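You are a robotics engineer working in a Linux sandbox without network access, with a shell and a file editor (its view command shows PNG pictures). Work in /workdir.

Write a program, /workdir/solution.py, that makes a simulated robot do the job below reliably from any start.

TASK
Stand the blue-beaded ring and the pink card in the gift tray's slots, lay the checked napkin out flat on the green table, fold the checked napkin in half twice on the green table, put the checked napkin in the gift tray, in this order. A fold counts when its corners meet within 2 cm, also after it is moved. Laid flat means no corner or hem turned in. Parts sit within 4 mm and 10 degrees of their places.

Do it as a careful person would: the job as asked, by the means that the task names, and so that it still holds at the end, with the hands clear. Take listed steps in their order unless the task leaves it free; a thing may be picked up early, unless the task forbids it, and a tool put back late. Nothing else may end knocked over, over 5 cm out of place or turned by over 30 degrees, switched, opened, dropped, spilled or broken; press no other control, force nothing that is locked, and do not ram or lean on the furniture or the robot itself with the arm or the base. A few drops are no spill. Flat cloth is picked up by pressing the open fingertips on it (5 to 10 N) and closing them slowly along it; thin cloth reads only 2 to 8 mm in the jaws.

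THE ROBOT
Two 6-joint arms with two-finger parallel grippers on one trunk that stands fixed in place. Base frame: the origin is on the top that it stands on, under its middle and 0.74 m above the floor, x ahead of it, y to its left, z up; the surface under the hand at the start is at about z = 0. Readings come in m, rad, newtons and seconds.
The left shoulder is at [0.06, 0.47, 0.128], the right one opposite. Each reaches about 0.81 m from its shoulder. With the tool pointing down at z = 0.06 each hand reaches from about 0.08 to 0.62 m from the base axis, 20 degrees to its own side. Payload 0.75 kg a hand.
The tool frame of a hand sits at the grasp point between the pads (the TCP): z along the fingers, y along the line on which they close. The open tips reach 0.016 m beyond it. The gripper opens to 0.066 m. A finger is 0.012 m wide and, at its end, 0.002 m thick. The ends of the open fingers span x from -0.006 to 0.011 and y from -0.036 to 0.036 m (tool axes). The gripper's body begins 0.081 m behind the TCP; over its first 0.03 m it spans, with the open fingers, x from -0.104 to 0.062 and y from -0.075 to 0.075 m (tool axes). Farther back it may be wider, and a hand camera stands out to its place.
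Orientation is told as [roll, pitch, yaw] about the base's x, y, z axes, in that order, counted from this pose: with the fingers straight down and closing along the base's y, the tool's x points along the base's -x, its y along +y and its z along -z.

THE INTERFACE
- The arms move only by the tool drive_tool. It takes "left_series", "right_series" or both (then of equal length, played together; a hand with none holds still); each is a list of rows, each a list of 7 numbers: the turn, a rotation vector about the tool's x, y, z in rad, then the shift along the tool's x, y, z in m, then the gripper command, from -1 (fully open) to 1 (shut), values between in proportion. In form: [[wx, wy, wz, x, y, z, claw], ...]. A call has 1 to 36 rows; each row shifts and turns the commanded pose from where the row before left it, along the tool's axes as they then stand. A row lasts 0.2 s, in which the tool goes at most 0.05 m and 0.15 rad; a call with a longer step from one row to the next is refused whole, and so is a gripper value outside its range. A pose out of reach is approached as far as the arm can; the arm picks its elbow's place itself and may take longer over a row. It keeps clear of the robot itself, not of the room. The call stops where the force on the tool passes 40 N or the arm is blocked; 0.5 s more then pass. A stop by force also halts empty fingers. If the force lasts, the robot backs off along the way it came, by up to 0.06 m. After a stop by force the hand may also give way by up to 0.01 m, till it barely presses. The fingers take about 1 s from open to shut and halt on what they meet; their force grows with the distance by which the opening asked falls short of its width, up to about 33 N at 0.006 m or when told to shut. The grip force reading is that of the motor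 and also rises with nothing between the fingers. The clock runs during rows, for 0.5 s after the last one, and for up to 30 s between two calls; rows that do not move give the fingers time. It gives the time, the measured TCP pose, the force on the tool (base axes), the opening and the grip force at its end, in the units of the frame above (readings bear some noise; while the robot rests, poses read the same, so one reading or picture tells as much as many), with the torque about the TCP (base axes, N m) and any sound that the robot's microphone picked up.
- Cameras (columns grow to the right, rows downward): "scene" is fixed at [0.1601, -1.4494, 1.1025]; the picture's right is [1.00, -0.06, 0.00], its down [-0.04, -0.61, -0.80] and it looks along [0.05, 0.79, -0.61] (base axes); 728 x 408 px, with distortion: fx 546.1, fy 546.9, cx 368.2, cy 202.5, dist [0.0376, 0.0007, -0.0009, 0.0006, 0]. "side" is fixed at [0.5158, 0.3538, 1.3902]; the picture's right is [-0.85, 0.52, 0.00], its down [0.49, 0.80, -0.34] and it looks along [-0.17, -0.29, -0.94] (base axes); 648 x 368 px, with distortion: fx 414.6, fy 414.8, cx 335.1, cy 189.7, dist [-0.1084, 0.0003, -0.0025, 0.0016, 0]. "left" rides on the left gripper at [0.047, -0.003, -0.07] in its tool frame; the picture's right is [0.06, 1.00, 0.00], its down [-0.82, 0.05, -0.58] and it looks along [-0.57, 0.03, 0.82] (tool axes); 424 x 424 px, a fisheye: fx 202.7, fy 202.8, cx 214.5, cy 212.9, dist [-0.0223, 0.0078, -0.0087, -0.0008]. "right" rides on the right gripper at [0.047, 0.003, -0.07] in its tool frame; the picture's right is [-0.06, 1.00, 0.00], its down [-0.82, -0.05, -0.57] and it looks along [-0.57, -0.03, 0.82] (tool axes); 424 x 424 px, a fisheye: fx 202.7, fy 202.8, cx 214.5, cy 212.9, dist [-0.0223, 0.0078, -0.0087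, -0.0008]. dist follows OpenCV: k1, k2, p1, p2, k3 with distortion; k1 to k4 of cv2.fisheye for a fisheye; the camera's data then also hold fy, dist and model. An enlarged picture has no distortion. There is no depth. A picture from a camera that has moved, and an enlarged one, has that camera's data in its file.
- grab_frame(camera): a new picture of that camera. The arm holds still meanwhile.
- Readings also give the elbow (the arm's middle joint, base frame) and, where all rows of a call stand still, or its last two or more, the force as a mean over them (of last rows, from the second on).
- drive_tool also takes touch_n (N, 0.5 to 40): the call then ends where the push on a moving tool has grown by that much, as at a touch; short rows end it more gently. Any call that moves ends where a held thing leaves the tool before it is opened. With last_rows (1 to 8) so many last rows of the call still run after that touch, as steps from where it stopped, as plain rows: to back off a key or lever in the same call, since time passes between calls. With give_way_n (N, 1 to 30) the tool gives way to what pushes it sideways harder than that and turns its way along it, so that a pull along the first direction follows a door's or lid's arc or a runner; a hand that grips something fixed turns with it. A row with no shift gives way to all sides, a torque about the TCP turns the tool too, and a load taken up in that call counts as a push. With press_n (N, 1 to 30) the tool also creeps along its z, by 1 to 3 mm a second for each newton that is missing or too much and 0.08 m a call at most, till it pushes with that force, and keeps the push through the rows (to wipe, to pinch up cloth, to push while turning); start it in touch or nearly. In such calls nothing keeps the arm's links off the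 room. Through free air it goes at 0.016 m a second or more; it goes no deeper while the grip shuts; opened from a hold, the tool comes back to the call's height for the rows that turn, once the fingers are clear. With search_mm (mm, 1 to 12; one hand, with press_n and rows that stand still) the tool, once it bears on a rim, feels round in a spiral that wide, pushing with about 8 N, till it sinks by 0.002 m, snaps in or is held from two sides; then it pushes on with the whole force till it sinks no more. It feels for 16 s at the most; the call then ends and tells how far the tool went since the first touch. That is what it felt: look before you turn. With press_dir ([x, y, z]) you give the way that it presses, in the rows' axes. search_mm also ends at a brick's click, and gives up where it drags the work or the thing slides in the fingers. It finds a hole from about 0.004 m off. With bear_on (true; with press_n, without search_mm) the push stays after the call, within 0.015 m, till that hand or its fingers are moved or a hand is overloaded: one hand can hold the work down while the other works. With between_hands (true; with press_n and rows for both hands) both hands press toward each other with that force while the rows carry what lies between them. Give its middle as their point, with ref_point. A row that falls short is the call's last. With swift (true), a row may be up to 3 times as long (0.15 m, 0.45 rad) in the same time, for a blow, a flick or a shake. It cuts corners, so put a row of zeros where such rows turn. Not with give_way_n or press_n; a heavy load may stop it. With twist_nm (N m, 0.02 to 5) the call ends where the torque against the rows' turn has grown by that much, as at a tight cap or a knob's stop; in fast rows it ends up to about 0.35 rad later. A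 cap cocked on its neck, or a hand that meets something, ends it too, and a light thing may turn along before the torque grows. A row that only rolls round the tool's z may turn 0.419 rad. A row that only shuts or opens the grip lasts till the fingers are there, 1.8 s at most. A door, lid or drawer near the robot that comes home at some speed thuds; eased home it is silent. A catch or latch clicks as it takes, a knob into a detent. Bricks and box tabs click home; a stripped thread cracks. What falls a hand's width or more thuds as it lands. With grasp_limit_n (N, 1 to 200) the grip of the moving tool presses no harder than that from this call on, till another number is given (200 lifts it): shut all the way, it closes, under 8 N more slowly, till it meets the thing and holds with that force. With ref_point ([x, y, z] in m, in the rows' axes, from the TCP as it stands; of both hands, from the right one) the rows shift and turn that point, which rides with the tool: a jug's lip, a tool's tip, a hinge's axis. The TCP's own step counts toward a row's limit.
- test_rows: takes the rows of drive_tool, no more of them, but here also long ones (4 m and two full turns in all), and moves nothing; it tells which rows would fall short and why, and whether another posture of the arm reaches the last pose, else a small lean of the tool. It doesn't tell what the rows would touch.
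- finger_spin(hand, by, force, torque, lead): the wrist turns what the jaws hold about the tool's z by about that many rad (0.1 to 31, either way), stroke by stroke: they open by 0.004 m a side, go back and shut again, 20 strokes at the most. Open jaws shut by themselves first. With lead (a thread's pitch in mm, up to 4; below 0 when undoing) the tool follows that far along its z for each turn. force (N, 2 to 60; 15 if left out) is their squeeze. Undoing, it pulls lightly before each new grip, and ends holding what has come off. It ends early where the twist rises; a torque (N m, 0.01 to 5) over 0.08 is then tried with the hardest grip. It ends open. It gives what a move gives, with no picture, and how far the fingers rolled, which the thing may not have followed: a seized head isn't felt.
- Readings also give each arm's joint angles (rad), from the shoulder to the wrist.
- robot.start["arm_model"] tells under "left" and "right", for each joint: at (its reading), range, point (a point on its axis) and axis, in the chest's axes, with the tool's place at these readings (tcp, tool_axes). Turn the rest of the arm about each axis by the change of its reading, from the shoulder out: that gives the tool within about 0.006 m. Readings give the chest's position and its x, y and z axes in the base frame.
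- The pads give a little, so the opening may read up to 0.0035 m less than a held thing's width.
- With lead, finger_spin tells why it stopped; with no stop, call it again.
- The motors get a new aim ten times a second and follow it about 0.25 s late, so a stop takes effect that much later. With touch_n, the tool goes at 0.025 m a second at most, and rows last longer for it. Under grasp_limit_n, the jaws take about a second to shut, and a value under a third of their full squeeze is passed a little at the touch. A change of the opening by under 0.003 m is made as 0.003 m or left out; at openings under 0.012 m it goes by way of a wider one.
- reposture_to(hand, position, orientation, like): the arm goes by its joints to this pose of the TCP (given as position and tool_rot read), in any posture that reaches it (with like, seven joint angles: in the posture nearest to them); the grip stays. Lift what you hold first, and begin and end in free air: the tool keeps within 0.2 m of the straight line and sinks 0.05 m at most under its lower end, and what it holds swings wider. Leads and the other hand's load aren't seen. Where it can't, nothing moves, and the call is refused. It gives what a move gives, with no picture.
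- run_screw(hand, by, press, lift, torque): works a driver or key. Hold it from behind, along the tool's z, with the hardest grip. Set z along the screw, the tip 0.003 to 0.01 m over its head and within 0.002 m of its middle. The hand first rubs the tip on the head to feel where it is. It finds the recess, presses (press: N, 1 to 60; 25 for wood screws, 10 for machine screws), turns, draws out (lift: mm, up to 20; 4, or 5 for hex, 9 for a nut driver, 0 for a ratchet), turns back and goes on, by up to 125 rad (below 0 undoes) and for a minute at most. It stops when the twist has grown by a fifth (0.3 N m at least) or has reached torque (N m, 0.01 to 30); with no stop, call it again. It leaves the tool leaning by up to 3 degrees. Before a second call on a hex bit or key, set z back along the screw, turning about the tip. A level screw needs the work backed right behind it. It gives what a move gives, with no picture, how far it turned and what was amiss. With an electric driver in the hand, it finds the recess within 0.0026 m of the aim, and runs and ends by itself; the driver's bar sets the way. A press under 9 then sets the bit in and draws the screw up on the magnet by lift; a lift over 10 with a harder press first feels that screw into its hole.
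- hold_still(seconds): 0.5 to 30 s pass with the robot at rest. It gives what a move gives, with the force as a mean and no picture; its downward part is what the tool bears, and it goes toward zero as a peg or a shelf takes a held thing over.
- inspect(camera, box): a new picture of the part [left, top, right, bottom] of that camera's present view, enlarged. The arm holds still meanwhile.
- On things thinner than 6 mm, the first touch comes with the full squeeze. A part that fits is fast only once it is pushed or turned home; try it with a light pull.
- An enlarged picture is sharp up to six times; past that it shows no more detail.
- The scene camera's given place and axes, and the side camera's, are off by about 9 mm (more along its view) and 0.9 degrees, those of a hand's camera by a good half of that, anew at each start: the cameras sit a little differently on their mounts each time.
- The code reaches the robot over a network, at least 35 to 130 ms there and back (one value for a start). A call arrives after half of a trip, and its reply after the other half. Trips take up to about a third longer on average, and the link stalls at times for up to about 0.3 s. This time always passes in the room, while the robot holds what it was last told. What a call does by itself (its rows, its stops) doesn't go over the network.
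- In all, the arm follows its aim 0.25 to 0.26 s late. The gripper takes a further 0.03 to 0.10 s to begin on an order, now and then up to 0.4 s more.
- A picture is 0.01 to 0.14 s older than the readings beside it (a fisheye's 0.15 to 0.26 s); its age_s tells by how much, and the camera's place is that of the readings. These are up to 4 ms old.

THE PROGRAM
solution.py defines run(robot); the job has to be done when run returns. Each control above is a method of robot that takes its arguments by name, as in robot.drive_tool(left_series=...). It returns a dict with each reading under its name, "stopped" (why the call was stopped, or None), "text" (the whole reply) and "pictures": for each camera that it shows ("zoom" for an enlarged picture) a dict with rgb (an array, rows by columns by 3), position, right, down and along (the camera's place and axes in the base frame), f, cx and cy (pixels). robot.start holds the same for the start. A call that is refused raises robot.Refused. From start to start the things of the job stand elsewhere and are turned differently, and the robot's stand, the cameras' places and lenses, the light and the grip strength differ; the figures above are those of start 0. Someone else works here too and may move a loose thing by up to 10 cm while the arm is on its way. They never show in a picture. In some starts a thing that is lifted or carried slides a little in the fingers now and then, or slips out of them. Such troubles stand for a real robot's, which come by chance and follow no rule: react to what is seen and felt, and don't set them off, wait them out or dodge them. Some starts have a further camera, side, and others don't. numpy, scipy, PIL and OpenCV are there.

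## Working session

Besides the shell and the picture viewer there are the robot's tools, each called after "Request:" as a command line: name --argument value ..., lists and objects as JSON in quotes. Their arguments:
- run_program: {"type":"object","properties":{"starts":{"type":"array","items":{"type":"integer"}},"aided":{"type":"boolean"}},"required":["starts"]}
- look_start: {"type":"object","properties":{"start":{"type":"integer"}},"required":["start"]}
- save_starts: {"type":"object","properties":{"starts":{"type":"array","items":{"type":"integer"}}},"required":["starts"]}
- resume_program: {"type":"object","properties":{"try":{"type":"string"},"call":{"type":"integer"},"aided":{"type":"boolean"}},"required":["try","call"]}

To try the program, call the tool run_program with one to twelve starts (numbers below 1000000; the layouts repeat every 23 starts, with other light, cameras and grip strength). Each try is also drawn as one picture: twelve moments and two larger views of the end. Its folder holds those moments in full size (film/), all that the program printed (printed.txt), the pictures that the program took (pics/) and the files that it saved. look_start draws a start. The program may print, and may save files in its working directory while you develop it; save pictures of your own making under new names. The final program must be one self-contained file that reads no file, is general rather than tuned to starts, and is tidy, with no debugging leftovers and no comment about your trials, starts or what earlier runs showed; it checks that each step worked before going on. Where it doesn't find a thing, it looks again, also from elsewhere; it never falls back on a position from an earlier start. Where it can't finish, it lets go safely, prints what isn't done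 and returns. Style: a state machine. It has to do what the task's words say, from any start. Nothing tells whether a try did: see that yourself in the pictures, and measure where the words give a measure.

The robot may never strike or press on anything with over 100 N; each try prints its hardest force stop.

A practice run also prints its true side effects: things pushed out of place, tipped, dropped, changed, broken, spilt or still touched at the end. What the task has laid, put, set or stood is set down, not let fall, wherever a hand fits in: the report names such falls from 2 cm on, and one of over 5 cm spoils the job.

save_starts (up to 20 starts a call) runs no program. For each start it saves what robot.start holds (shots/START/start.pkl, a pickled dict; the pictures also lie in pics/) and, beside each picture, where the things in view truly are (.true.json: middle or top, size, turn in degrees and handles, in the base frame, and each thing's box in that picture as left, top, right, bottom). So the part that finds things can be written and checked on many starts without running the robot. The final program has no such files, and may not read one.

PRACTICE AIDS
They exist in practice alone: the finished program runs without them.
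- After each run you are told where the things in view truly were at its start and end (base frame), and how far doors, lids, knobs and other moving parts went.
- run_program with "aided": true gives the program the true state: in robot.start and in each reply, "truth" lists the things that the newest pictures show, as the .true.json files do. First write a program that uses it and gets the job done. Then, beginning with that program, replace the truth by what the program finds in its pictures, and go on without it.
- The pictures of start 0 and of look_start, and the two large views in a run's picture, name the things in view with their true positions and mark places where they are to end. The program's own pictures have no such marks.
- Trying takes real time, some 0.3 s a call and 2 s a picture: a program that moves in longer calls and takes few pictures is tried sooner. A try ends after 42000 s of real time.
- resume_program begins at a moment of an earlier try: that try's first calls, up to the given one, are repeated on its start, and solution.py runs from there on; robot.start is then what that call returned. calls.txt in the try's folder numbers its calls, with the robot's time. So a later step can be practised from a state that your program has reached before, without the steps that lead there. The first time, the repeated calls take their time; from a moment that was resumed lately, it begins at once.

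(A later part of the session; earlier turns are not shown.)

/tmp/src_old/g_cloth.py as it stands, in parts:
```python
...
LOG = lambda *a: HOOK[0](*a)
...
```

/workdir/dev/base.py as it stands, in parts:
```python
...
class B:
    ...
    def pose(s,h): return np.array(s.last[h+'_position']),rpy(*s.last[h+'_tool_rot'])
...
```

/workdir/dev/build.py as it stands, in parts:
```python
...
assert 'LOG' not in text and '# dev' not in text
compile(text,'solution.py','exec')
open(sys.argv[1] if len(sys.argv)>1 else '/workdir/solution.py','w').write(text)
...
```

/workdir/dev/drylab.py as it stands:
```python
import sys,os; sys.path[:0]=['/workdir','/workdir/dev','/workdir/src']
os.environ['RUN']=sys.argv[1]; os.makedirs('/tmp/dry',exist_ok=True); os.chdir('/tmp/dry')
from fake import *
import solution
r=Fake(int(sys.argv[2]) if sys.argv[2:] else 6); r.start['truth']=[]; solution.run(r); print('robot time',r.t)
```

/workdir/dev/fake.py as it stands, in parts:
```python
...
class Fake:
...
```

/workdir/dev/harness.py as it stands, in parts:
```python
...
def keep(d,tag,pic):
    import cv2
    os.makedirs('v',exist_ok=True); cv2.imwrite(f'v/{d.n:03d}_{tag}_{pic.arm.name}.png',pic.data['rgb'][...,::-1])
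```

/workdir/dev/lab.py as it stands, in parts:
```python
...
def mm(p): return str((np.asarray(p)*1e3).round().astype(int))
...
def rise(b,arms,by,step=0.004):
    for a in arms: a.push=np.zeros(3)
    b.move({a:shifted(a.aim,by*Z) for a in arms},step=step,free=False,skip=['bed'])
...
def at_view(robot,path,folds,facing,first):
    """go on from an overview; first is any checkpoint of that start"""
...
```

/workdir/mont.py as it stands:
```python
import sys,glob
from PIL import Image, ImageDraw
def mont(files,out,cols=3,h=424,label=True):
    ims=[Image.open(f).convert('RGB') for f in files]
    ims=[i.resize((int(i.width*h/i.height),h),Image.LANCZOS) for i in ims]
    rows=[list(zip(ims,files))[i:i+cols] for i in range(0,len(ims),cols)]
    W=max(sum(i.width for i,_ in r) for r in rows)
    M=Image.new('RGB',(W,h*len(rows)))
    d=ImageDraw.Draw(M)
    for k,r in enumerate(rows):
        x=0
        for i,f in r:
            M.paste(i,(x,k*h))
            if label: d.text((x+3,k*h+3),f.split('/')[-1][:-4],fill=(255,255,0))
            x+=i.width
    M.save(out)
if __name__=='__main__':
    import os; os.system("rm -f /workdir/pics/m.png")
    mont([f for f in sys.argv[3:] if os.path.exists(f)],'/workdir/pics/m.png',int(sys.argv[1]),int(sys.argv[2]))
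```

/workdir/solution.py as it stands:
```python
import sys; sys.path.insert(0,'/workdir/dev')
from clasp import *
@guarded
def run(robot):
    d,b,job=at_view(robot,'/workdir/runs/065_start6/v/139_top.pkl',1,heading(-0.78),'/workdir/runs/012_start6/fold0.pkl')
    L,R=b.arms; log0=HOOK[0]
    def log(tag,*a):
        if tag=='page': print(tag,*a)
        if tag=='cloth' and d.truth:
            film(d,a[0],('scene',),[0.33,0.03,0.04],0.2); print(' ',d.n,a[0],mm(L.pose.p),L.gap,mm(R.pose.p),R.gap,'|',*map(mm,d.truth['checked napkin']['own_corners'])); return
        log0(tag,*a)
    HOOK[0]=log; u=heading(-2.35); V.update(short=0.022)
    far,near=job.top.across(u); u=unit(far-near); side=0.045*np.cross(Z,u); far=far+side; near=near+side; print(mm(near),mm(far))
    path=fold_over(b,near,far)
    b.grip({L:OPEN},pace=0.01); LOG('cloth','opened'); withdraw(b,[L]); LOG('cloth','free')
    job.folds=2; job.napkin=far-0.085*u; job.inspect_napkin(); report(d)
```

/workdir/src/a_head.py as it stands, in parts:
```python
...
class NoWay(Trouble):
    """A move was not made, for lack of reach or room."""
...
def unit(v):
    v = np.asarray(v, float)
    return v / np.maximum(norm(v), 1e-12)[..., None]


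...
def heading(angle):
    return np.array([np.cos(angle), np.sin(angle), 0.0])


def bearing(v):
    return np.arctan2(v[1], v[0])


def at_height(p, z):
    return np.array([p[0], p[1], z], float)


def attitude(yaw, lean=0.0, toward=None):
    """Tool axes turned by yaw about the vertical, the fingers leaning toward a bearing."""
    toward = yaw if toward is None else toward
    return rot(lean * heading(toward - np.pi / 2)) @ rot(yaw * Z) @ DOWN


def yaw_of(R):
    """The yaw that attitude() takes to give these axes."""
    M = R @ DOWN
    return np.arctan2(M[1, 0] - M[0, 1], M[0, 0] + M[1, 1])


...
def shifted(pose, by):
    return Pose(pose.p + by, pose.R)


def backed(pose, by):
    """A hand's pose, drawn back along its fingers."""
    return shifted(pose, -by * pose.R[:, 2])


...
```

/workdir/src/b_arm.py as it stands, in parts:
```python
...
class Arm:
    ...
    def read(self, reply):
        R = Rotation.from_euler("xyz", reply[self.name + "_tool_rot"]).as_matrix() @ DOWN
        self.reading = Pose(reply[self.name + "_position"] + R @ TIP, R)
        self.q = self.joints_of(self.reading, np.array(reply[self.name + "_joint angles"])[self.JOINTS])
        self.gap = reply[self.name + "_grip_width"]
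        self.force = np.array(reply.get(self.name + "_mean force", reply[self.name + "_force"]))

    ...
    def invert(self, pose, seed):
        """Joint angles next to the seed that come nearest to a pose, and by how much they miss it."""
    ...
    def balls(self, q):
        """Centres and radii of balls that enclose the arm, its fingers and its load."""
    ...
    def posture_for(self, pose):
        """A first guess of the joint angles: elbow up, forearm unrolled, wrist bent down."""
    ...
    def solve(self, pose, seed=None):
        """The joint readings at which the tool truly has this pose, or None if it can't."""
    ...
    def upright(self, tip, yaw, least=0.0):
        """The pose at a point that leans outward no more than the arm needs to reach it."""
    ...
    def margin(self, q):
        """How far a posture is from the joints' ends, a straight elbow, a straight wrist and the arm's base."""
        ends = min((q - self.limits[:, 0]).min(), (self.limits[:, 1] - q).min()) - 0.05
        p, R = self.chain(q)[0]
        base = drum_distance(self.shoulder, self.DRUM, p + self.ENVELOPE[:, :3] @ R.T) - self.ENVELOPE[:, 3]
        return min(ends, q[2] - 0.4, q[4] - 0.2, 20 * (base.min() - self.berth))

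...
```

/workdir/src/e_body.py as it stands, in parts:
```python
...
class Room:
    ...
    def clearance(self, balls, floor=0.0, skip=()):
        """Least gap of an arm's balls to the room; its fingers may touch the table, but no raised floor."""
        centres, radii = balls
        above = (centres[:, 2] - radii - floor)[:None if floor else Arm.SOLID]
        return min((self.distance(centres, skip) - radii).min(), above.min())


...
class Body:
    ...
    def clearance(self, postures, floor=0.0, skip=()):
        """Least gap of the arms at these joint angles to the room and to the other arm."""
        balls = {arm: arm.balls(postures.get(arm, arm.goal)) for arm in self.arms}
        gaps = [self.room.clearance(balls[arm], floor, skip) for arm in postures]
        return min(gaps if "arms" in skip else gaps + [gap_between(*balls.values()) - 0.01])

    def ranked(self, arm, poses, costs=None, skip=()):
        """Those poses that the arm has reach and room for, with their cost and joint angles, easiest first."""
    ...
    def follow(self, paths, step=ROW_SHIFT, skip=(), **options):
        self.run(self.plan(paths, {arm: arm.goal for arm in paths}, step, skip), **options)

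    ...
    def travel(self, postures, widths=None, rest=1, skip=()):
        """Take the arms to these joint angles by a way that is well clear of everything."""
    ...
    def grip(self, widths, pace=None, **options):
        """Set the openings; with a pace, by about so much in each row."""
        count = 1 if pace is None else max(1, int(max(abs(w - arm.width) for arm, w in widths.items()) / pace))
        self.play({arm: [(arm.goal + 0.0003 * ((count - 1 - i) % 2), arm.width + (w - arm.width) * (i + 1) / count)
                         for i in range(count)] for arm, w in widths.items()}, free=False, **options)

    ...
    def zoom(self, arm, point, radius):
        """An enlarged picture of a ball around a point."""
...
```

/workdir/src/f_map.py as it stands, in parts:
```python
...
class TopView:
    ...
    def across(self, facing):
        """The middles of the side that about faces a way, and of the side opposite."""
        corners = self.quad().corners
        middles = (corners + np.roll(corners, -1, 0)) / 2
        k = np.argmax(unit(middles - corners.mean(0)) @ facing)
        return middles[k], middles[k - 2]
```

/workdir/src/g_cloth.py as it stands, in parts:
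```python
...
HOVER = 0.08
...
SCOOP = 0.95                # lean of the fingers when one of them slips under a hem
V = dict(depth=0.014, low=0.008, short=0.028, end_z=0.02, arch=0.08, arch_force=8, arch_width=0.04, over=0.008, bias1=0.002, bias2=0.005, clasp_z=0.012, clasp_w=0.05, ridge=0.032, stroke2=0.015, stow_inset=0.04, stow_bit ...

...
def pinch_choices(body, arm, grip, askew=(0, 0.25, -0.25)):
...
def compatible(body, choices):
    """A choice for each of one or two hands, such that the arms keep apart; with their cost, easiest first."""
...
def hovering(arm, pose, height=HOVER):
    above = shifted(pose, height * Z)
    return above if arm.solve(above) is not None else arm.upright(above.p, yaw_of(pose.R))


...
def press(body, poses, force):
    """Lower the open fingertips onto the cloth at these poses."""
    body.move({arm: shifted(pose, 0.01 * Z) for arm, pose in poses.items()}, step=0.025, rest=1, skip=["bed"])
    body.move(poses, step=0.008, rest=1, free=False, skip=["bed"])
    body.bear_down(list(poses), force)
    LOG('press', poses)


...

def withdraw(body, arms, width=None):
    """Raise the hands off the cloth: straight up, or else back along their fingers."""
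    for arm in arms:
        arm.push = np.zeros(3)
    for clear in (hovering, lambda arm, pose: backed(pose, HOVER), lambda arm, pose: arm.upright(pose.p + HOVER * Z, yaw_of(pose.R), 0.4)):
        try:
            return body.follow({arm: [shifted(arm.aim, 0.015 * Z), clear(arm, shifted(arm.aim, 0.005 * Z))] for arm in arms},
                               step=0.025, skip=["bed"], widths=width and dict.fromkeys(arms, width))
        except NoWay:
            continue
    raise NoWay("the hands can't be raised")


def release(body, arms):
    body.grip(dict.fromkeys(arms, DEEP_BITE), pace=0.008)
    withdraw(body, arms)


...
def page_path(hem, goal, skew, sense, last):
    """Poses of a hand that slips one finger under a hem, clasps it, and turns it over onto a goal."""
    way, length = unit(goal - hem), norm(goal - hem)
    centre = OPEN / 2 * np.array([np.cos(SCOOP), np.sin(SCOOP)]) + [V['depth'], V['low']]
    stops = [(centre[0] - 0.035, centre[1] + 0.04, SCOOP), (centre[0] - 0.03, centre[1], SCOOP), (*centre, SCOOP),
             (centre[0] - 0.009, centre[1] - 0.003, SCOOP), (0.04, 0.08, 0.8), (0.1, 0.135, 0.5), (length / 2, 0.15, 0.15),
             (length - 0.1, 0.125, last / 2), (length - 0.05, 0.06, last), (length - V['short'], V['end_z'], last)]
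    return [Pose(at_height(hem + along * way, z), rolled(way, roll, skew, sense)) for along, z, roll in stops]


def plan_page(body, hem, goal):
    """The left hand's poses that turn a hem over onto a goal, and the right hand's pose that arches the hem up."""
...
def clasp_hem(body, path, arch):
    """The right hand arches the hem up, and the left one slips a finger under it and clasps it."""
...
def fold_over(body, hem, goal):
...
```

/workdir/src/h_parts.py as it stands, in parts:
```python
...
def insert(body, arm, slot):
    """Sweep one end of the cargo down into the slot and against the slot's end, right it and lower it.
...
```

```bash
cd /workdir; cat > /tmp/t_pp.py <<'E'
import sys,os; sys.path[:0]=['/workdir','/workdir/dev','/workdir/src']
os.environ['RUN']='65'; os.makedirs('/tmp/dry',exist_ok=True); os.chdir('/tmp/dry')
from fake import *
from lab import *
r=Fake(6); r.start['truth']=[]
d,body,job=at_view(r,'/workdir/runs/065_start6/v/139_top.pkl',1,heading(-0.78),'/workdir/runs/012_start6/fold0.pkl')
left,right=body.arms
far,near=job.top.across(heading(-2.35)); u=unit(far-near); side=0.045*np.cross(Z,u); far=far+side; near=near+side
path,arch=plan_page(body,near,far); q=None
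for p in path+[shifted(path[-1],z*Z) for z in(0.015,0.04,0.08)]:
    q,m=left.invert(p,left.posture_for(p) if q is None else q)
    print(mm(p.p),q.round(2),round(m,4),round(left.margin(q),2),round(body.room.clearance(left.balls(q)),3))
E
python /tmp/t_pp.py
```

```text
[499 124  75] [ 0.34  0.73  1.25  1.07  1.29 -0.59] 0.0 0.44 0.06
[496 120  35] [ 0.35  0.79  1.29  1.09  1.24 -0.68] 0.0 0.38 0.023
[476  98  35] [ 0.4   0.76  1.36  1.12  1.19 -0.68] 0.0 0.42 0.023
[482 105  32] [ 0.38  0.77  1.34  1.12  1.2  -0.69] 0.0 0.4 0.02
[471  93  80] [ 0.45  0.62  1.36  0.96  1.14 -0.54] 0.0 0.55 0.066
[431  49 135] [ 0.67  0.45  1.32  0.58  1.03 -0.19] 0.0 0.72 0.073
[383  -3 150] [0.95 0.47 1.17 0.06 1.08 0.22] 0.0 0.7 0.072
[336 -55 125] [ 1.21  0.68  0.91 -0.36  1.29  0.48] 0.0 0.5 0.063
[302 -91  60] [ 1.34  0.96  0.64 -0.55  1.43  0.57] 0.0 0.22 0.047
[ 287 -108   20] [ 1.37  1.08  0.54 -0.55  1.43  0.6 ] 0.0 0.1 0.039
[ 287 -108   35] [ 1.37  1.07  0.5  -0.55  1.47  0.58] 0.0 0.1 0.039
[ 287 -108   60] [ 1.37  1.09  0.38 -0.55  1.56  0.53] 0.0 -0.02 0.038
[ 287 -108  100] [ 1.37  1.17  0.08 -0.55  1.74  0.41] 0.0213 -0.32 0.032
```

```bash
cd /workdir; python - <<'E'
s=open('src/g_cloth.py').read()
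old=s[s.index("def withdraw("):s.index("def release(")]
new='''def withdraw(body, arms, width=None):
    """Raise the hands off the cloth: straight up, or else back along their fingers or toward their shoulders."""
    for arm in arms:
        arm.push = np.zeros(3)
    for clear in (hovering, lambda arm, pose: backed(pose, HOVER),
                  lambda arm, pose: shifted(pose, HOVER * Z + 0.04 * unit(arm.shoulder - pose.p)),
                  lambda arm, pose: arm.upright(pose.p + HOVER * Z, yaw_of(pose.R), 0.4)):
        try:
            return body.follow({arm: [shifted(arm.aim, 0.015 * Z), clear(arm, shifted(arm.aim, 0.005 * Z))] for arm in arms},
                               step=0.025, skip=["bed"], widths=width and dict.fromkeys(arms, width))
        except NoWay:
            continue
    raise NoWay("the hands can't be raised")


'''
open('src/g_cloth.py','w').write(s.replace(old,new))
E
python dev/drylab.py 67 | tail -3
```

```text
  159 opened [ 283 -112   20] 0.066 [ 340 -440  240] 0.064 | [390 161   4] [390 168   1] [ 386 -174    1] [ 393 -173    3]
FAIL NoWay("the hands can't be raised") withdraw:141<run:15
robot time 28.8
```

Request:
resume_program --try "065_start6" --call 139 --aided true

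```text
start 6: the program ran to its end; ended at 248 s after 22 calls; force stops 0; side effects: none; picture: runs/067_start6/film.png
truly, at the start (base frame, m): blue-beaded ring middle [0.127, 0.292, 0.038], turned 159.0 degrees; pink card middle [0.236, 0.428, 0.038], turned -68.0 degrees; checked napkin middle [0.408, 0.293, 0.024], its own corners [[0.302, 0.297, 0.009], [0.389, 0.221, 0.001], [0.391, 0.221, 0.019], [0.433, 0.418, 0.003]], 19% lying open; green table top [0.33, 0.005, 0.0], turned -90.0 degrees; gift tray top [0.305, -0.33, 0.005], turned -90.0 degrees; card stand middle [0.237, 0.429, 0.013], turned -68.0 degrees; ring block middle [0.21, 0.275, 0.015], turned -90.0 degrees; gift tray middle [0.33, -0.33, 0.016], turned -90.0 degrees
truly, at the end (base frame, m): blue-beaded ring middle [0.127, 0.292, 0.038], turned 159.0 degrees; pink card middle [0.236, 0.428, 0.038], turned -68.0 degrees; checked napkin middle [0.305, -0.042, 0.005], its own corners [[0.299, -0.153, 0.003], [0.304, -0.151, 0.007], [0.296, -0.153, 0.001], [0.298, -0.159, 0.001]], 26% lying open; green table top [0.33, 0.005, 0.0], turned -90.0 degrees; gift tray top [0.305, -0.33, 0.005], turned -90.0 degrees; gift tray middle [0.33, -0.33, 0.016], turned -90.0 degrees; fretwork pane middle [0.142, -0.7, 0.053], turned 0.0 degrees; ring block middle [0.21, 0.275, 0.015], turned -90.0 degrees; fretwork pane middle [0.142, -0.75, 0.053], turned 0.0 degrees
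```

```bash
cd /workdir; cat runs/067_start6/out.txt;  python mont.py 4 380 runs/067_start6/v/*.png
```

```text
[498 123   2] [ 268 -128    2]
page -0.4 -0.4 1
  146 arched [494 119  33] 0.066 [444  62   6] 0.0389 | [517  83   3] [522  84   1] [ 298 -152    1] [ 301 -156    3]
  148 entered [476  99  33] 0.066 [444  62   6] 0.0389 | [515  84   5] [517  89   6] [ 298 -152    1] [ 301 -156    3]
  150 clasped [482 106  30] 0.0024 [444  62   6] 0.0389 | [516  80  25] [515  83  23] [ 298 -152    1] [ 301 -156    3]
   !! 151 ["right hand out of reach, approached as far as the arm can: row 1 (row 1: the arm can't take that pose from this posture; short by 0.0 m and 0.052 rad)"]
  157 aloft [380  -3 148] 0.0024 [ 340 -441  242] 0.0643 | [410 -35 151] [412 -29 153] [ 297 -152    1] [ 301 -156    4]
  159 turned [ 280 -110   15] 0.0026 [ 340 -441  242] 0.0643 | [ 299 -151   11] [ 307 -142   31] [ 296 -153    1] [ 299 -159    1]
  161 opened [ 279 -113   19] 0.0658 [ 339 -441  242] 0.0643 | [ 299 -153    3] [ 304 -151    7] [ 296 -153    1] [ 298 -159    1]
FAIL NoWay("the hands can't be raised") withdraw:141<run:15
```

View /workdir/pics/m.png

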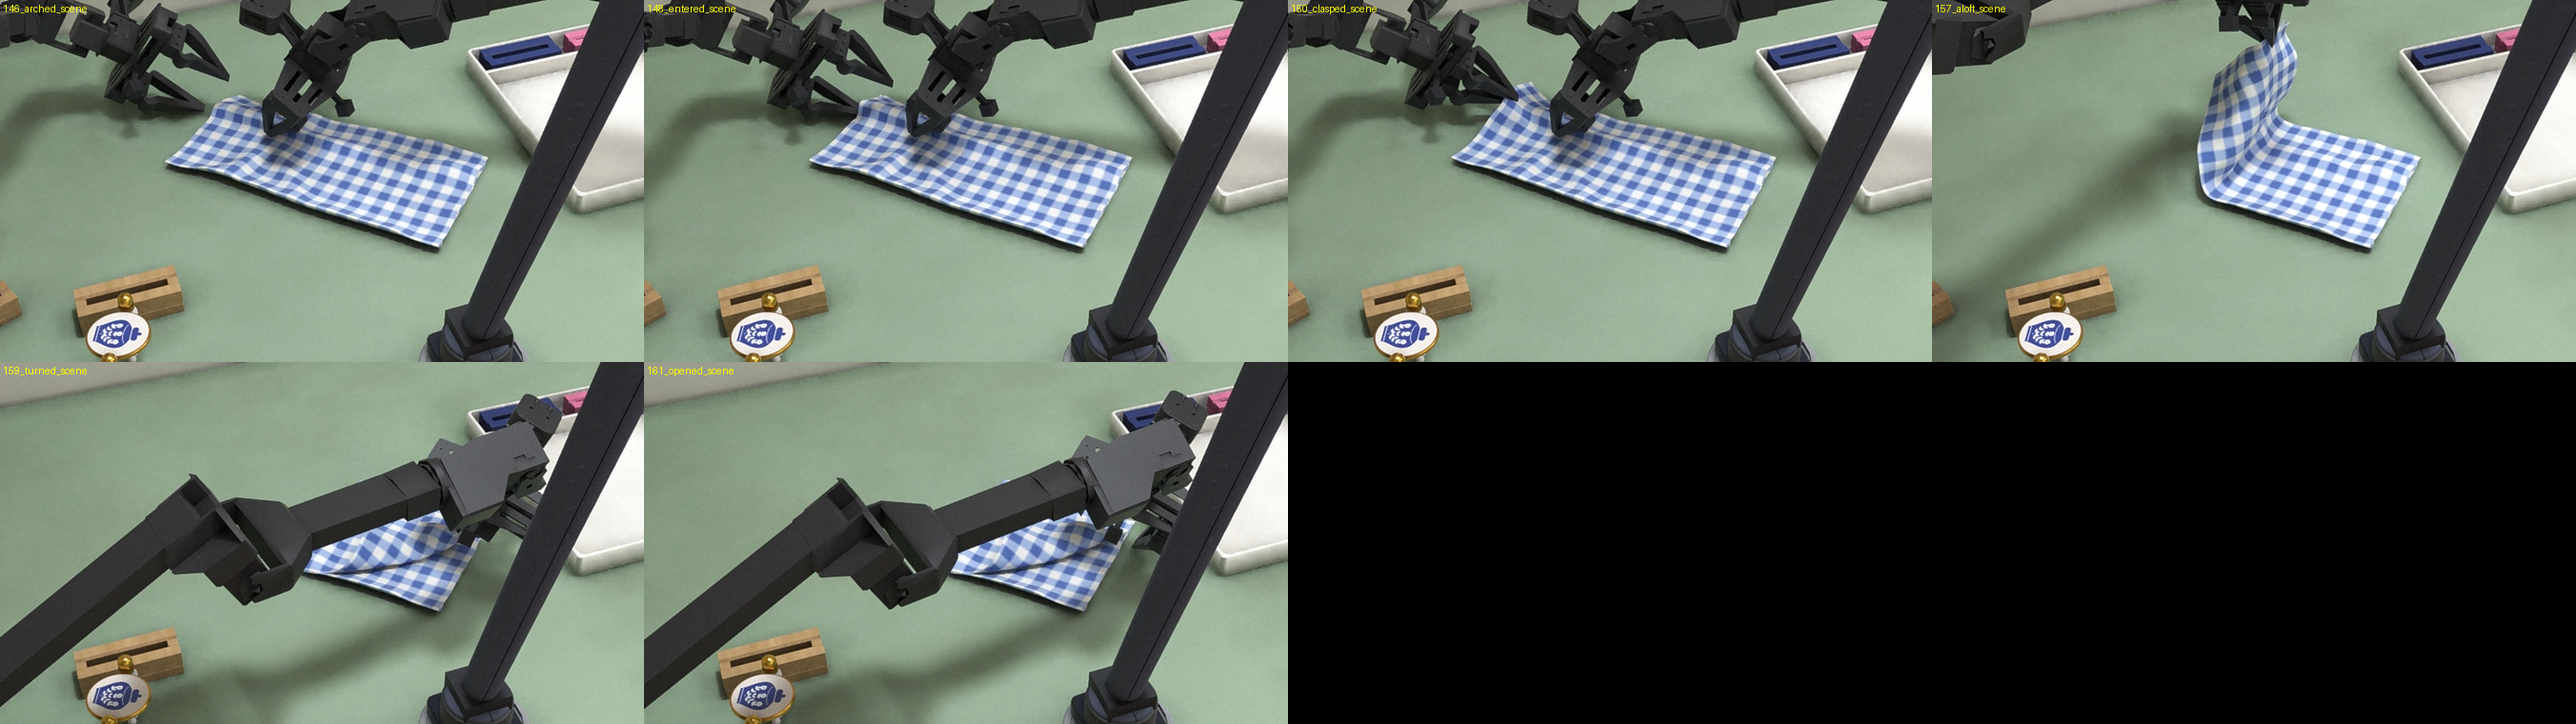

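```bash
cd /workdir; ls runs/012_start6/*.pkl; grep -n "CHECK\|flat\|fold" runs/012_start6/out.txt | cut -c1-220; python dev/sum.py 62 2>/dev/null | grep -i "pairs\|==\|start" | cut -c1-150 | grep -i "folds (1\|start" | head -50
```

```text
runs/012_start6/fold0.pkl
runs/012_start6/it0.pkl
12:CHECKPOINT it0 call 104 t 164.8 real 264
15:fold0 t 193.2 call 124 real 431 [[0.39, 0.161, 0.004], [0.39, 0.168, 0.001], [0.386, -0.174, 0.001], [0.393, -0.173, 0.003]] 0.5 0.016
20:CHECKPOINT fold0 call 124 t 193.2 real 431
28:    fold(b,lay)
30:  File "/workdir/src/g_cloth.py", line 255, in fold
```

```bash
cd /workdir; sed -n 1,22p runs/012_start6/out.txt | cut -c1-250; for s in 46 47 48 49 50 51 52 53 54 55 56 57; do echo "-- $s"; grep -A60 "first_fold" runs/062_start$s/out.txt | grep "NAP" | grep pairs | head -2 | cut -c1-190; done; ls runs/062_start48/*.pkl | head -3
```

```text
a t 125.3 call 79 real 4 [[0.481, 0.156, 0.002], [0.283, 0.176, 0.001], [0.275, -0.164, 0.001], [0.489, -0.173, 0.001]] 0.79 0.014
 press [[-0.6, 0.1, -2.6], [-1.1, -0.5, -1.2]] [np.float64(14.0), np.float64(9.0)]
 shut [0.0031, 0.0019] [0.0024, 0.0019]
  taut 0.332 0.326 [np.float64(-8.0), np.float64(9.0)] [0.0024, 0.0019]
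  taut 0.346 0.3327 [np.float64(-0.0), np.float64(-1.0)] [0.0024, 0.0019]
span 0.3326516340041321
it0 t 164.8 call 104 real 264 [[0.575, 0.137, 0.002], [0.247, 0.166, 0.001], [0.217, -0.17, 0.002], [0.558, -0.194, 0.009]] 0.97 0.01
area 0.11599599999999999 (array([[ 0.2177, -0.1703,  0.002 ],
       [ 0.5614, -0.1913,  0.002 ],
       [ 0.5761,  0.1474,  0.002 ],
       [ 0.2458,  0.1745,  0.002 ]]), np.float64(0.009043962929493419))
CHECKPOINT it0 call 104 t 164.8 real 264
 press [[-2.7, -0.6, -1.5], [-0.7, -0.0, -1.6]] [np.float64(11.0), np.float64(8.0)]
 shut [0.0024, 0.0044] [0.0024, 0.002]
fold0 t 193.2 call 124 real 431 [[0.39, 0.161, 0.004], [0.39, 0.168, 0.001], [0.386, -0.174, 0.001], [0.393, -0.173, 0.003]] 0.5 0.016
area 0.059156 (array([[ 0.2208,  0.176 ,  0.002 ],
       [ 0.2257, -0.1697,  0.002 ],
       [ 0.3962, -0.1733,  0.002 ],
       [ 0.3921,  0.1707,  0.002 ]]), np.float64(0.004244402502613166))
CHECKPOINT fold0 call 124 t 193.2 real 431
 press [[-0.6, -0.3, 0.4], [0.1, -0.6, -1.8]] [np.float64(12.0), np.float64(13.0)]
 shut [0.0053, 0.0027] [0.0049, 0.0019]
-- 46
-- 47
 396 NAP area 0.0600 dev 3 sides [173 343 173 350] folds (1, None) | open 0.50 top 21 pairs 2 20 [ 359 -176   21] [ 358 -179    1] [395 158   1] [393 157   1] cuts [9 9 7 1]
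 407 NAP area 0.0575 dev 4 sides [349 164 339 170] folds (1, None) | open 0.49 top 21 pairs 2 20 [497  82  21] [500  80   1] [164  86   1] [166  86   1] cuts [1 4 8 9]
-- 48
-- 49
 246 NAP area 0.0598 dev 3 sides [345 173 343 173] folds (1, 1) | open 0.52 top 17 pairs 9 12 [ 385 -165    9] [ 379 -171    1] [385 174   1] [377 169   1] cuts [3 1 7 4]
 257 NAP area 0.0575 dev 3 sides [348 167 338 166] folds (1, 1) | open 0.50 top 17 pairs 8 12 [493  82   9] [499  76   1] [162  96   1] [166  89   1] cuts [2 1 5 2]
-- 50
-- 51
-- 52
-- 53
 249 NAP area 0.0602 dev 4 sides [174 346 176 341] folds (1, 1) | open 0.51 top 16 pairs 12 12 [ 374 -182    1] [ 363 -178    1] [391 164  12] [390 169   1] cuts [3 4 8 3]
 260 NAP area 0.0584 dev 3 sides [349 165 349 168] folds (1, 1) | open 0.50 top 16 pairs 11 12 [504  82   1] [501  71   1] [161  89  11] [155  88   1] cuts [3 1 4 4]
-- 54
 248 NAP area 0.0608 dev 2 sides [346 173 348 176] folds (1, 1) | open 0.50 top 14 pairs 6 8 [ 379 -169    2] [ 382 -174    1] [392 170   1] [384 171   1] cuts [ 2  2 10  4]
 260 NAP area 0.0593 dev 3 sides [343 170 343 175] folds (1, 1) | open 0.50 top 13 pairs 5 8 [492  72   2] [496  75   1] [157  93   1] [156  85   1] cuts [1 2 8 4]
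-- 55
 274 NAP area 0.0595 dev 4 sides [346 173 340 174] folds (1, 1) | open 0.49 top 18 pairs 7 8 [ 390 -175    3] [ 384 -178    1] [390 164   1] [384 159   1] cuts [3 4 7 6]
 285 NAP area 0.0572 dev 4 sides [347 165 342 165] folds (1, 1) | open 0.50 top 19 pairs 7 8 [501  77   3] [504  71   1] [165  88   1] [171  82   1] cuts [1 1 7 4]
-- 56
 249 NAP area 0.0599 dev 2 sides [174 344 174 342] folds (1, 1) | open 0.50 top 17 pairs 4 8 [ 364 -182    1] [ 358 -176    1] [387 164   1] [390 161   1] cuts [2 6 6 5]
 260 NAP area 0.0579 dev 2 sides [344 165 343 172] folds (1, 1) | open 0.50 top 17 pairs 4 8 [500  73   1] [494  67   1] [158  84   1] [161  87   1] cuts [4 1 7 5]
-- 57
 307 NAP area 0.0597 dev 4 sides [174 345 172 342] folds (1, 1) | open 0.50 top 16 pairs 10 13 [ 369 -183    5] [ 360 -180    4] [391 158  11] [390 166   1] cuts [2 4 8 2]
 318 NAP area 0.0593 dev 3 sides [346 171 342 173] folds (1, 1) | open 0.50 top 16 pairs 10 12 [507  78   6] [504  68   5] [168  86  11] [163  90   1] cuts [4 5 4 5]
runs/062_start48/c000.pkl
runs/062_start48/c026.pkl
runs/062_start48/c040.pkl
```

```bash
cd /workdir; python - <<'E'
s=open('src/g_cloth.py').read()
old=s[s.index("    stops = [(centre[0] - 0.035"):s.index("    return [Pose(at_height(hem + along * way")]
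new='''    stops = [(centre[0] - 0.035, centre[1] + 0.04, SCOOP), (centre[0] - 0.03, centre[1], SCOOP), (*centre, SCOOP),
             (centre[0] - 0.009, centre[1] - 0.003, SCOOP), (0.045, 0.055, 0.5), (0.095, 0.095, 0.1), (length / 2, V['apex'], 0.0),
             (length - 0.105, 0.095 + V['lead'], V['mid_roll']), (length - 0.055, 0.045 + V['lead'], (last + V['mid_roll']) / 2), (length - V['short'], V['end_z'], last)]
'''
s=s.replace(old,new).replace("V = dict(depth=0.014, low=0.008, short=0.028,","V = dict(apex=0.155, lead=0.0, mid_roll=0.0, depth=0.014, low=0.008, short=0.022,")
open('src/g_cloth.py','w').write(s)
s=open('solution.py').read()
s=s.replace("side=0.045*","side=0.022*").replace("        if tag=='cloth' and d.truth:\n","        if tag=='cloth' and d.truth:\n            if a[0] in('arched','entered','clasped'): return\n")
s=s.replace("    path=fold_over(b,near,far)\n","""    path,arch=plan_page(b,near,far); clasp_hem(b,path,arch); b.travel({R:R.parked})
    for k in range(4,10):
        b.follow({L:path[k:k+1]},step=0.015,free=False)
        if k>4: LOG('cloth','k%d'%k)
""")
open('solution.py','w').write(s)
E
python dev/drylab.py 68 | tail -3
```

```text
  165 free [266 -97 105] 0.066 [ 340 -440  240] 0.064 | [390 161   4] [390 168   1] [ 386 -174    1] [ 393 -173    3]
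END 33 calls 165 ring [127 292  38] y159 t0 card [236 428  38] y-68 t2 stand [237 429  13] y-68 t0 block [210 275  15] y-90 t0 open 0.50 top 16 pairs 7 8 [ 393 -173    3] [ 386 -174    1] [390 161   4] [390 168   1]
robot time 33.2
```

Request:
resume_program --try "065_start6" --call 139 --aided true

```text
start 6: the program ran to its end; ended at 255 s after 29 calls; force stops 0; side effects: none; picture: runs/068_start6/film.png
truly, at the start (base frame, m): blue-beaded ring middle [0.127, 0.292, 0.038], turned 159.0 degrees; pink card middle [0.236, 0.428, 0.038], turned -68.0 degrees; checked napkin middle [0.408, 0.293, 0.024], its own corners [[0.302, 0.297, 0.009], [0.389, 0.221, 0.001], [0.391, 0.221, 0.019], [0.433, 0.418, 0.003]], 19% lying open; green table top [0.33, 0.005, 0.0], turned -90.0 degrees; gift tray top [0.305, -0.33, 0.005], turned -90.0 degrees; card stand middle [0.237, 0.429, 0.013], turned -68.0 degrees; ring block middle [0.21, 0.275, 0.015], turned -90.0 degrees; gift tray middle [0.33, -0.33, 0.016], turned -90.0 degrees
truly, at the end (base frame, m): blue-beaded ring middle [0.127, 0.292, 0.038], turned 159.0 degrees; pink card middle [0.236, 0.428, 0.038], turned -68.0 degrees; checked napkin middle [0.317, -0.029, 0.005], its own corners [[0.295, -0.145, 0.003], [0.473, -0.034, 0.001], [0.292, -0.153, 0.001], [0.293, -0.158, 0.001]], 33% lying open; green table top [0.33, 0.005, 0.0], turned -90.0 degrees; gift tray top [0.305, -0.33, 0.005], turned -90.0 degrees; gift tray middle [0.33, -0.33, 0.016], turned -90.0 degrees; ring block middle [0.21, 0.275, 0.015], turned -90.0 degrees
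```

```bash
cd /workdir; cat runs/068_start6/out.txt;  python mont.py 4 330 runs/068_start6/v/*.png
```

```text
[481 138   2] [ 251 -113    2]
page -0.4 -0.4 1
  153 k5 [414  68  93] 0.0014 [ 339 -439  243] 0.0638 | [464  38 103] [524  97  12] [ 293 -153    1] [ 297 -157    4]
  155 k6 [363  13 154] 0.0014 [ 339 -439  243] 0.0638 | [399 -32 161] [518  77  19] [ 293 -153    1] [ 297 -157    4]
  157 k7 [319 -36  97] 0.0014 [ 339 -439  243] 0.0638 | [350 -81 100] [498  36   1] [ 293 -153    1] [ 297 -157    4]
  159 k8 [284 -71  44] 0.0014 [ 339 -439  243] 0.0638 | [ 312 -119   37] [491   7   1] [ 293 -153    1] [ 297 -157    4]
  161 k9 [262 -95  17] 0.0014 [ 339 -439  243] 0.0638 | [ 293 -145   15] [473 -34   1] [ 292 -153    1] [ 293 -158    2]
  163 opened [262 -97  21] 0.066 [ 338 -439  243] 0.0638 | [ 295 -145    3] [473 -34   1] [ 292 -153    1] [ 293 -158    1]
  165 free [261 -96 103] 0.066 [ 338 -439  243] 0.0638 | [ 295 -145    3] [473 -34   1] [ 292 -153    1] [ 293 -158    1]
 168 NAP area 0.0382 dev 14 sides [165 275 228 164] folds None | open 0.33 top 31 cuts [ 4  1 41  3]
END 254 calls 168 ring [127 292  38] y159 t0 card [236 428  38] y-68 t2 stand [237 429  13] y-68 t0 block [210 275  15] y-90 t0 open 0.33 top 31
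```

View /workdir/pics/m.png

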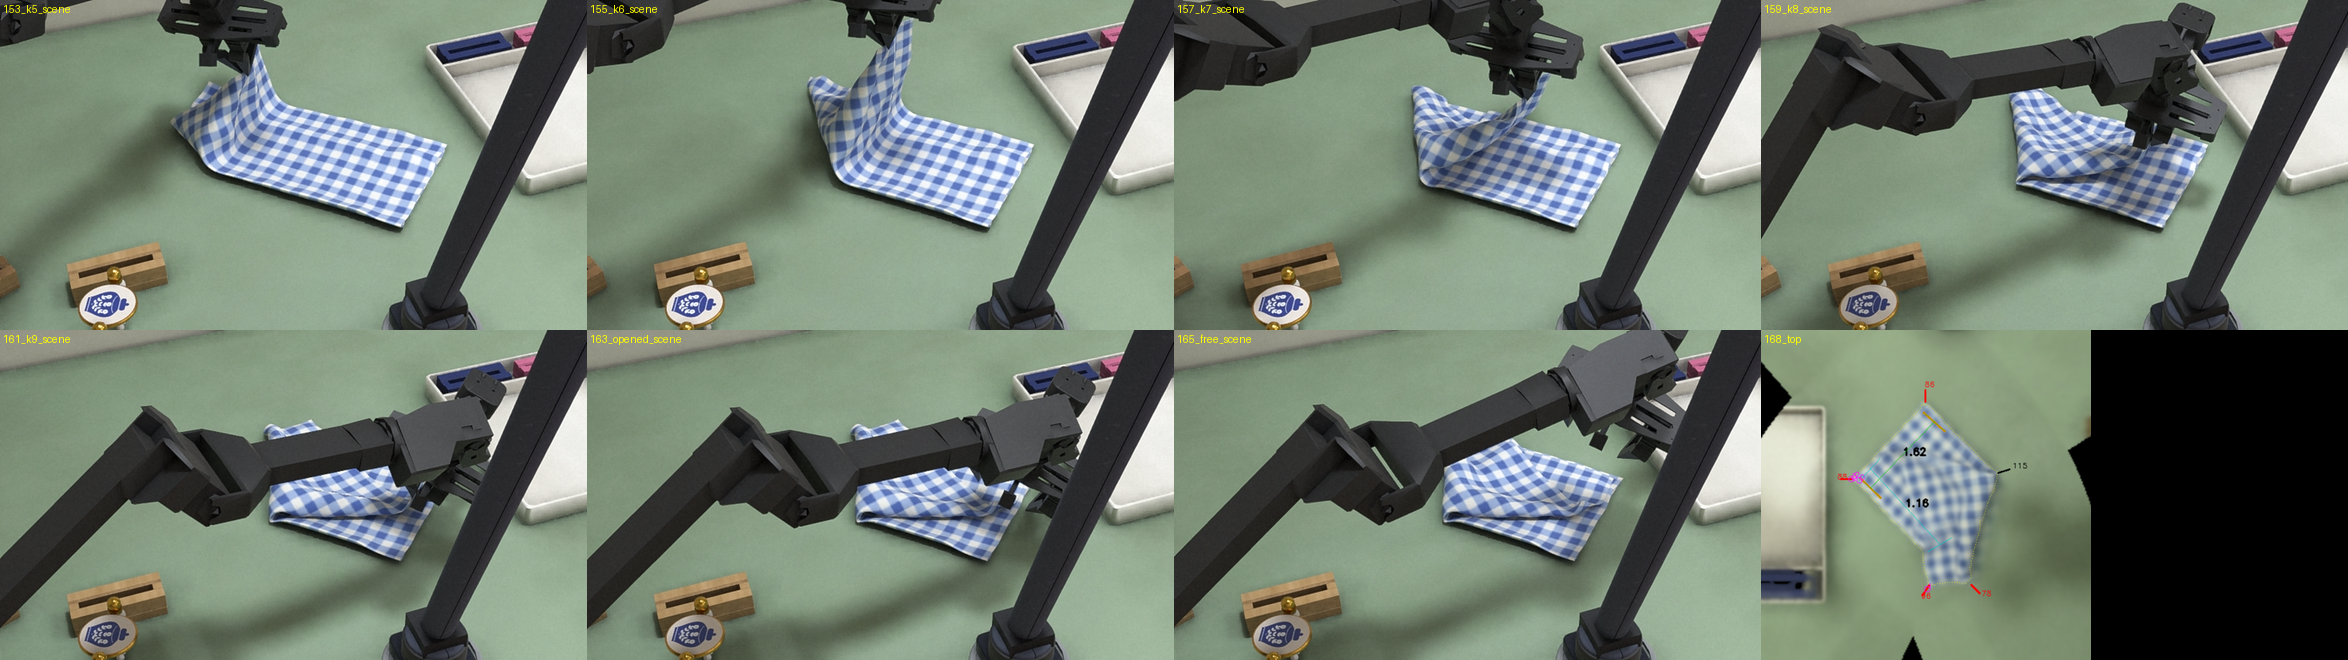

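```bash
cd /workdir; cat > solution.py <<'E'
import sys; sys.path.insert(0,'/workdir/dev')
from clasp import *
@guarded
def run(robot):
    d,b,job=at_view(robot,'/workdir/runs/065_start6/v/139_top.pkl',1,heading(-0.78),'/workdir/runs/012_start6/fold0.pkl')
    L,R=b.arms; HOOK[0]=lambda *a:None
    far,near=job.top.across(heading(-2.35)); u=unit(far-near); v=np.cross(Z,u)
    eye=Pose(at_height(near+0.02*v-0.045*u,0.02),rot(0.3*u)@attitude(bearing(u),0.65)); b.travel({L:L.solve(eye),R:R.parked})
    for side,inset,force,w in((0.022,0.08,8,0.04),(0.022,0.06,14,0.036),(0.022,0.04,14,0.036),(0.0,0.06,14,0.036),(0.045,0.06,14,0.036),(0.022,0.06,5,0.036),(0.022,0.06,14,0.026),(0.022,0.025,14,0.036)):
        arch=compatible(b,{L:b.ranked(L,[eye]),R:pinch_choices(b,R,Grip(near+side*v+inset*u,bearing(v)),[0])})
        if not arch: print('skip',side,inset); continue
        arch=arch[0][1][R].pose
        b.travel({R:R.solve(hovering(R,arch,0.03))},widths={R:0.064}); press(b,{R:arch},force); b.grip({R:w},pace=0.006)
        keep(d,'s%d_i%d_F%d_w%d'%(side*1e3,inset*1e3,force,w*1e3),b.zoom(L,at_height(near+0.015*v,0.012),0.075))
        print(side,inset,force,w,R.gap,mm(R.pose.p),*map(mm,d.truth['checked napkin']['own_corners'][:2]))
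        b.grip({R:0.064},pace=0.01); rise(b,[R],0.03,0.015)
E
python dev/drylab.py 69 | tail -9
```

```text
0.022 0.08 8 0.04 0.04 [427  79   5] [390 161   4] [390 168   1]
0.022 0.06 14 0.036 0.036 [441  94   5] [390 161   4] [390 168   1]
0.022 0.04 14 0.036 0.036 [454 109   5] [390 161   4] [390 168   1]
0.0 0.06 14 0.036 0.036 [425 109   5] [390 161   4] [390 168   1]
0.045 0.06 14 0.036 0.036 [458  78   5] [390 161   4] [390 168   1]
0.022 0.06 5 0.036 0.036 [441  94   5] [390 161   4] [390 168   1]
0.022 0.06 14 0.026 0.025999999999999995 [441  94   5] [390 161   4] [390 168   1]
0.022 0.025 14 0.036 0.036 [464 120   5] [390 161   4] [390 168   1]
robot time 73.00000000000003
```

Request:
resume_program --try "065_start6" --call 139 --aided true

```text
start 6: the program ran to its end; ended at 295 s after 66 calls; force stops 0; side effects: none; picture: runs/069_start6/film.png
truly, at the start (base frame, m): blue-beaded ring middle [0.127, 0.292, 0.038], turned 159.0 degrees; pink card middle [0.236, 0.428, 0.038], turned -68.0 degrees; checked napkin middle [0.408, 0.293, 0.024], its own corners [[0.302, 0.297, 0.009], [0.389, 0.221, 0.001], [0.391, 0.221, 0.019], [0.433, 0.418, 0.003]], 19% lying open; green table top [0.33, 0.005, 0.0], turned -90.0 degrees; gift tray top [0.305, -0.33, 0.005], turned -90.0 degrees; card stand middle [0.237, 0.429, 0.013], turned -68.0 degrees; ring block middle [0.21, 0.275, 0.015], turned -90.0 degrees; gift tray middle [0.33, -0.33, 0.016], turned -90.0 degrees
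truly, at the end (base frame, m): blue-beaded ring middle [0.127, 0.292, 0.038], turned 159.0 degrees; pink card middle [0.236, 0.428, 0.038], turned -68.0 degrees; checked napkin middle [0.357, 0.01, 0.003], its own corners [[0.531, 0.056, 0.005], [0.535, 0.054, 0.001], [0.284, -0.157, 0.001], [0.287, -0.162, 0.005]], 48% lying open; green table top [0.33, 0.005, 0.0], turned -90.0 degrees; gift tray top [0.305, -0.33, 0.005], turned -90.0 degrees; ring block middle [0.21, 0.275, 0.015], turned -90.0 degrees; card stand middle [0.237, 0.429, 0.013], turned -68.0 degrees
```

```bash
cd /workdir; cat runs/069_start6/out.txt;  python mont.py 4 424 runs/069_start6/v/*.png
```

```text
0.022 0.08 8 0.04 0.0391 [426  78   6] [513  84   3] [518  88   1]
0.022 0.06 14 0.036 0.0359 [436  90   6] [503  94   2] [508  97   1]
0.022 0.04 14 0.036 0.0355 [454 105   7] [503  95   2] [507  99   1]
0.0 0.06 14 0.036 0.0348 [422 106   6] [507  94   4] [511  99   1]
0.045 0.06 14 0.036 0.0347 [457  73   6] [510  77  20] [509  86   6]
0.022 0.06 5 0.036 0.036 [439  95   6] [510  92   2] [512  93   1]
0.022 0.06 14 0.026 0.0269 [437  90   6] [506  82   8] [508  84   4]
0.022 0.025 14 0.036 0.0352 [462 116   7] [519  77   9] [523  78   2]
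```

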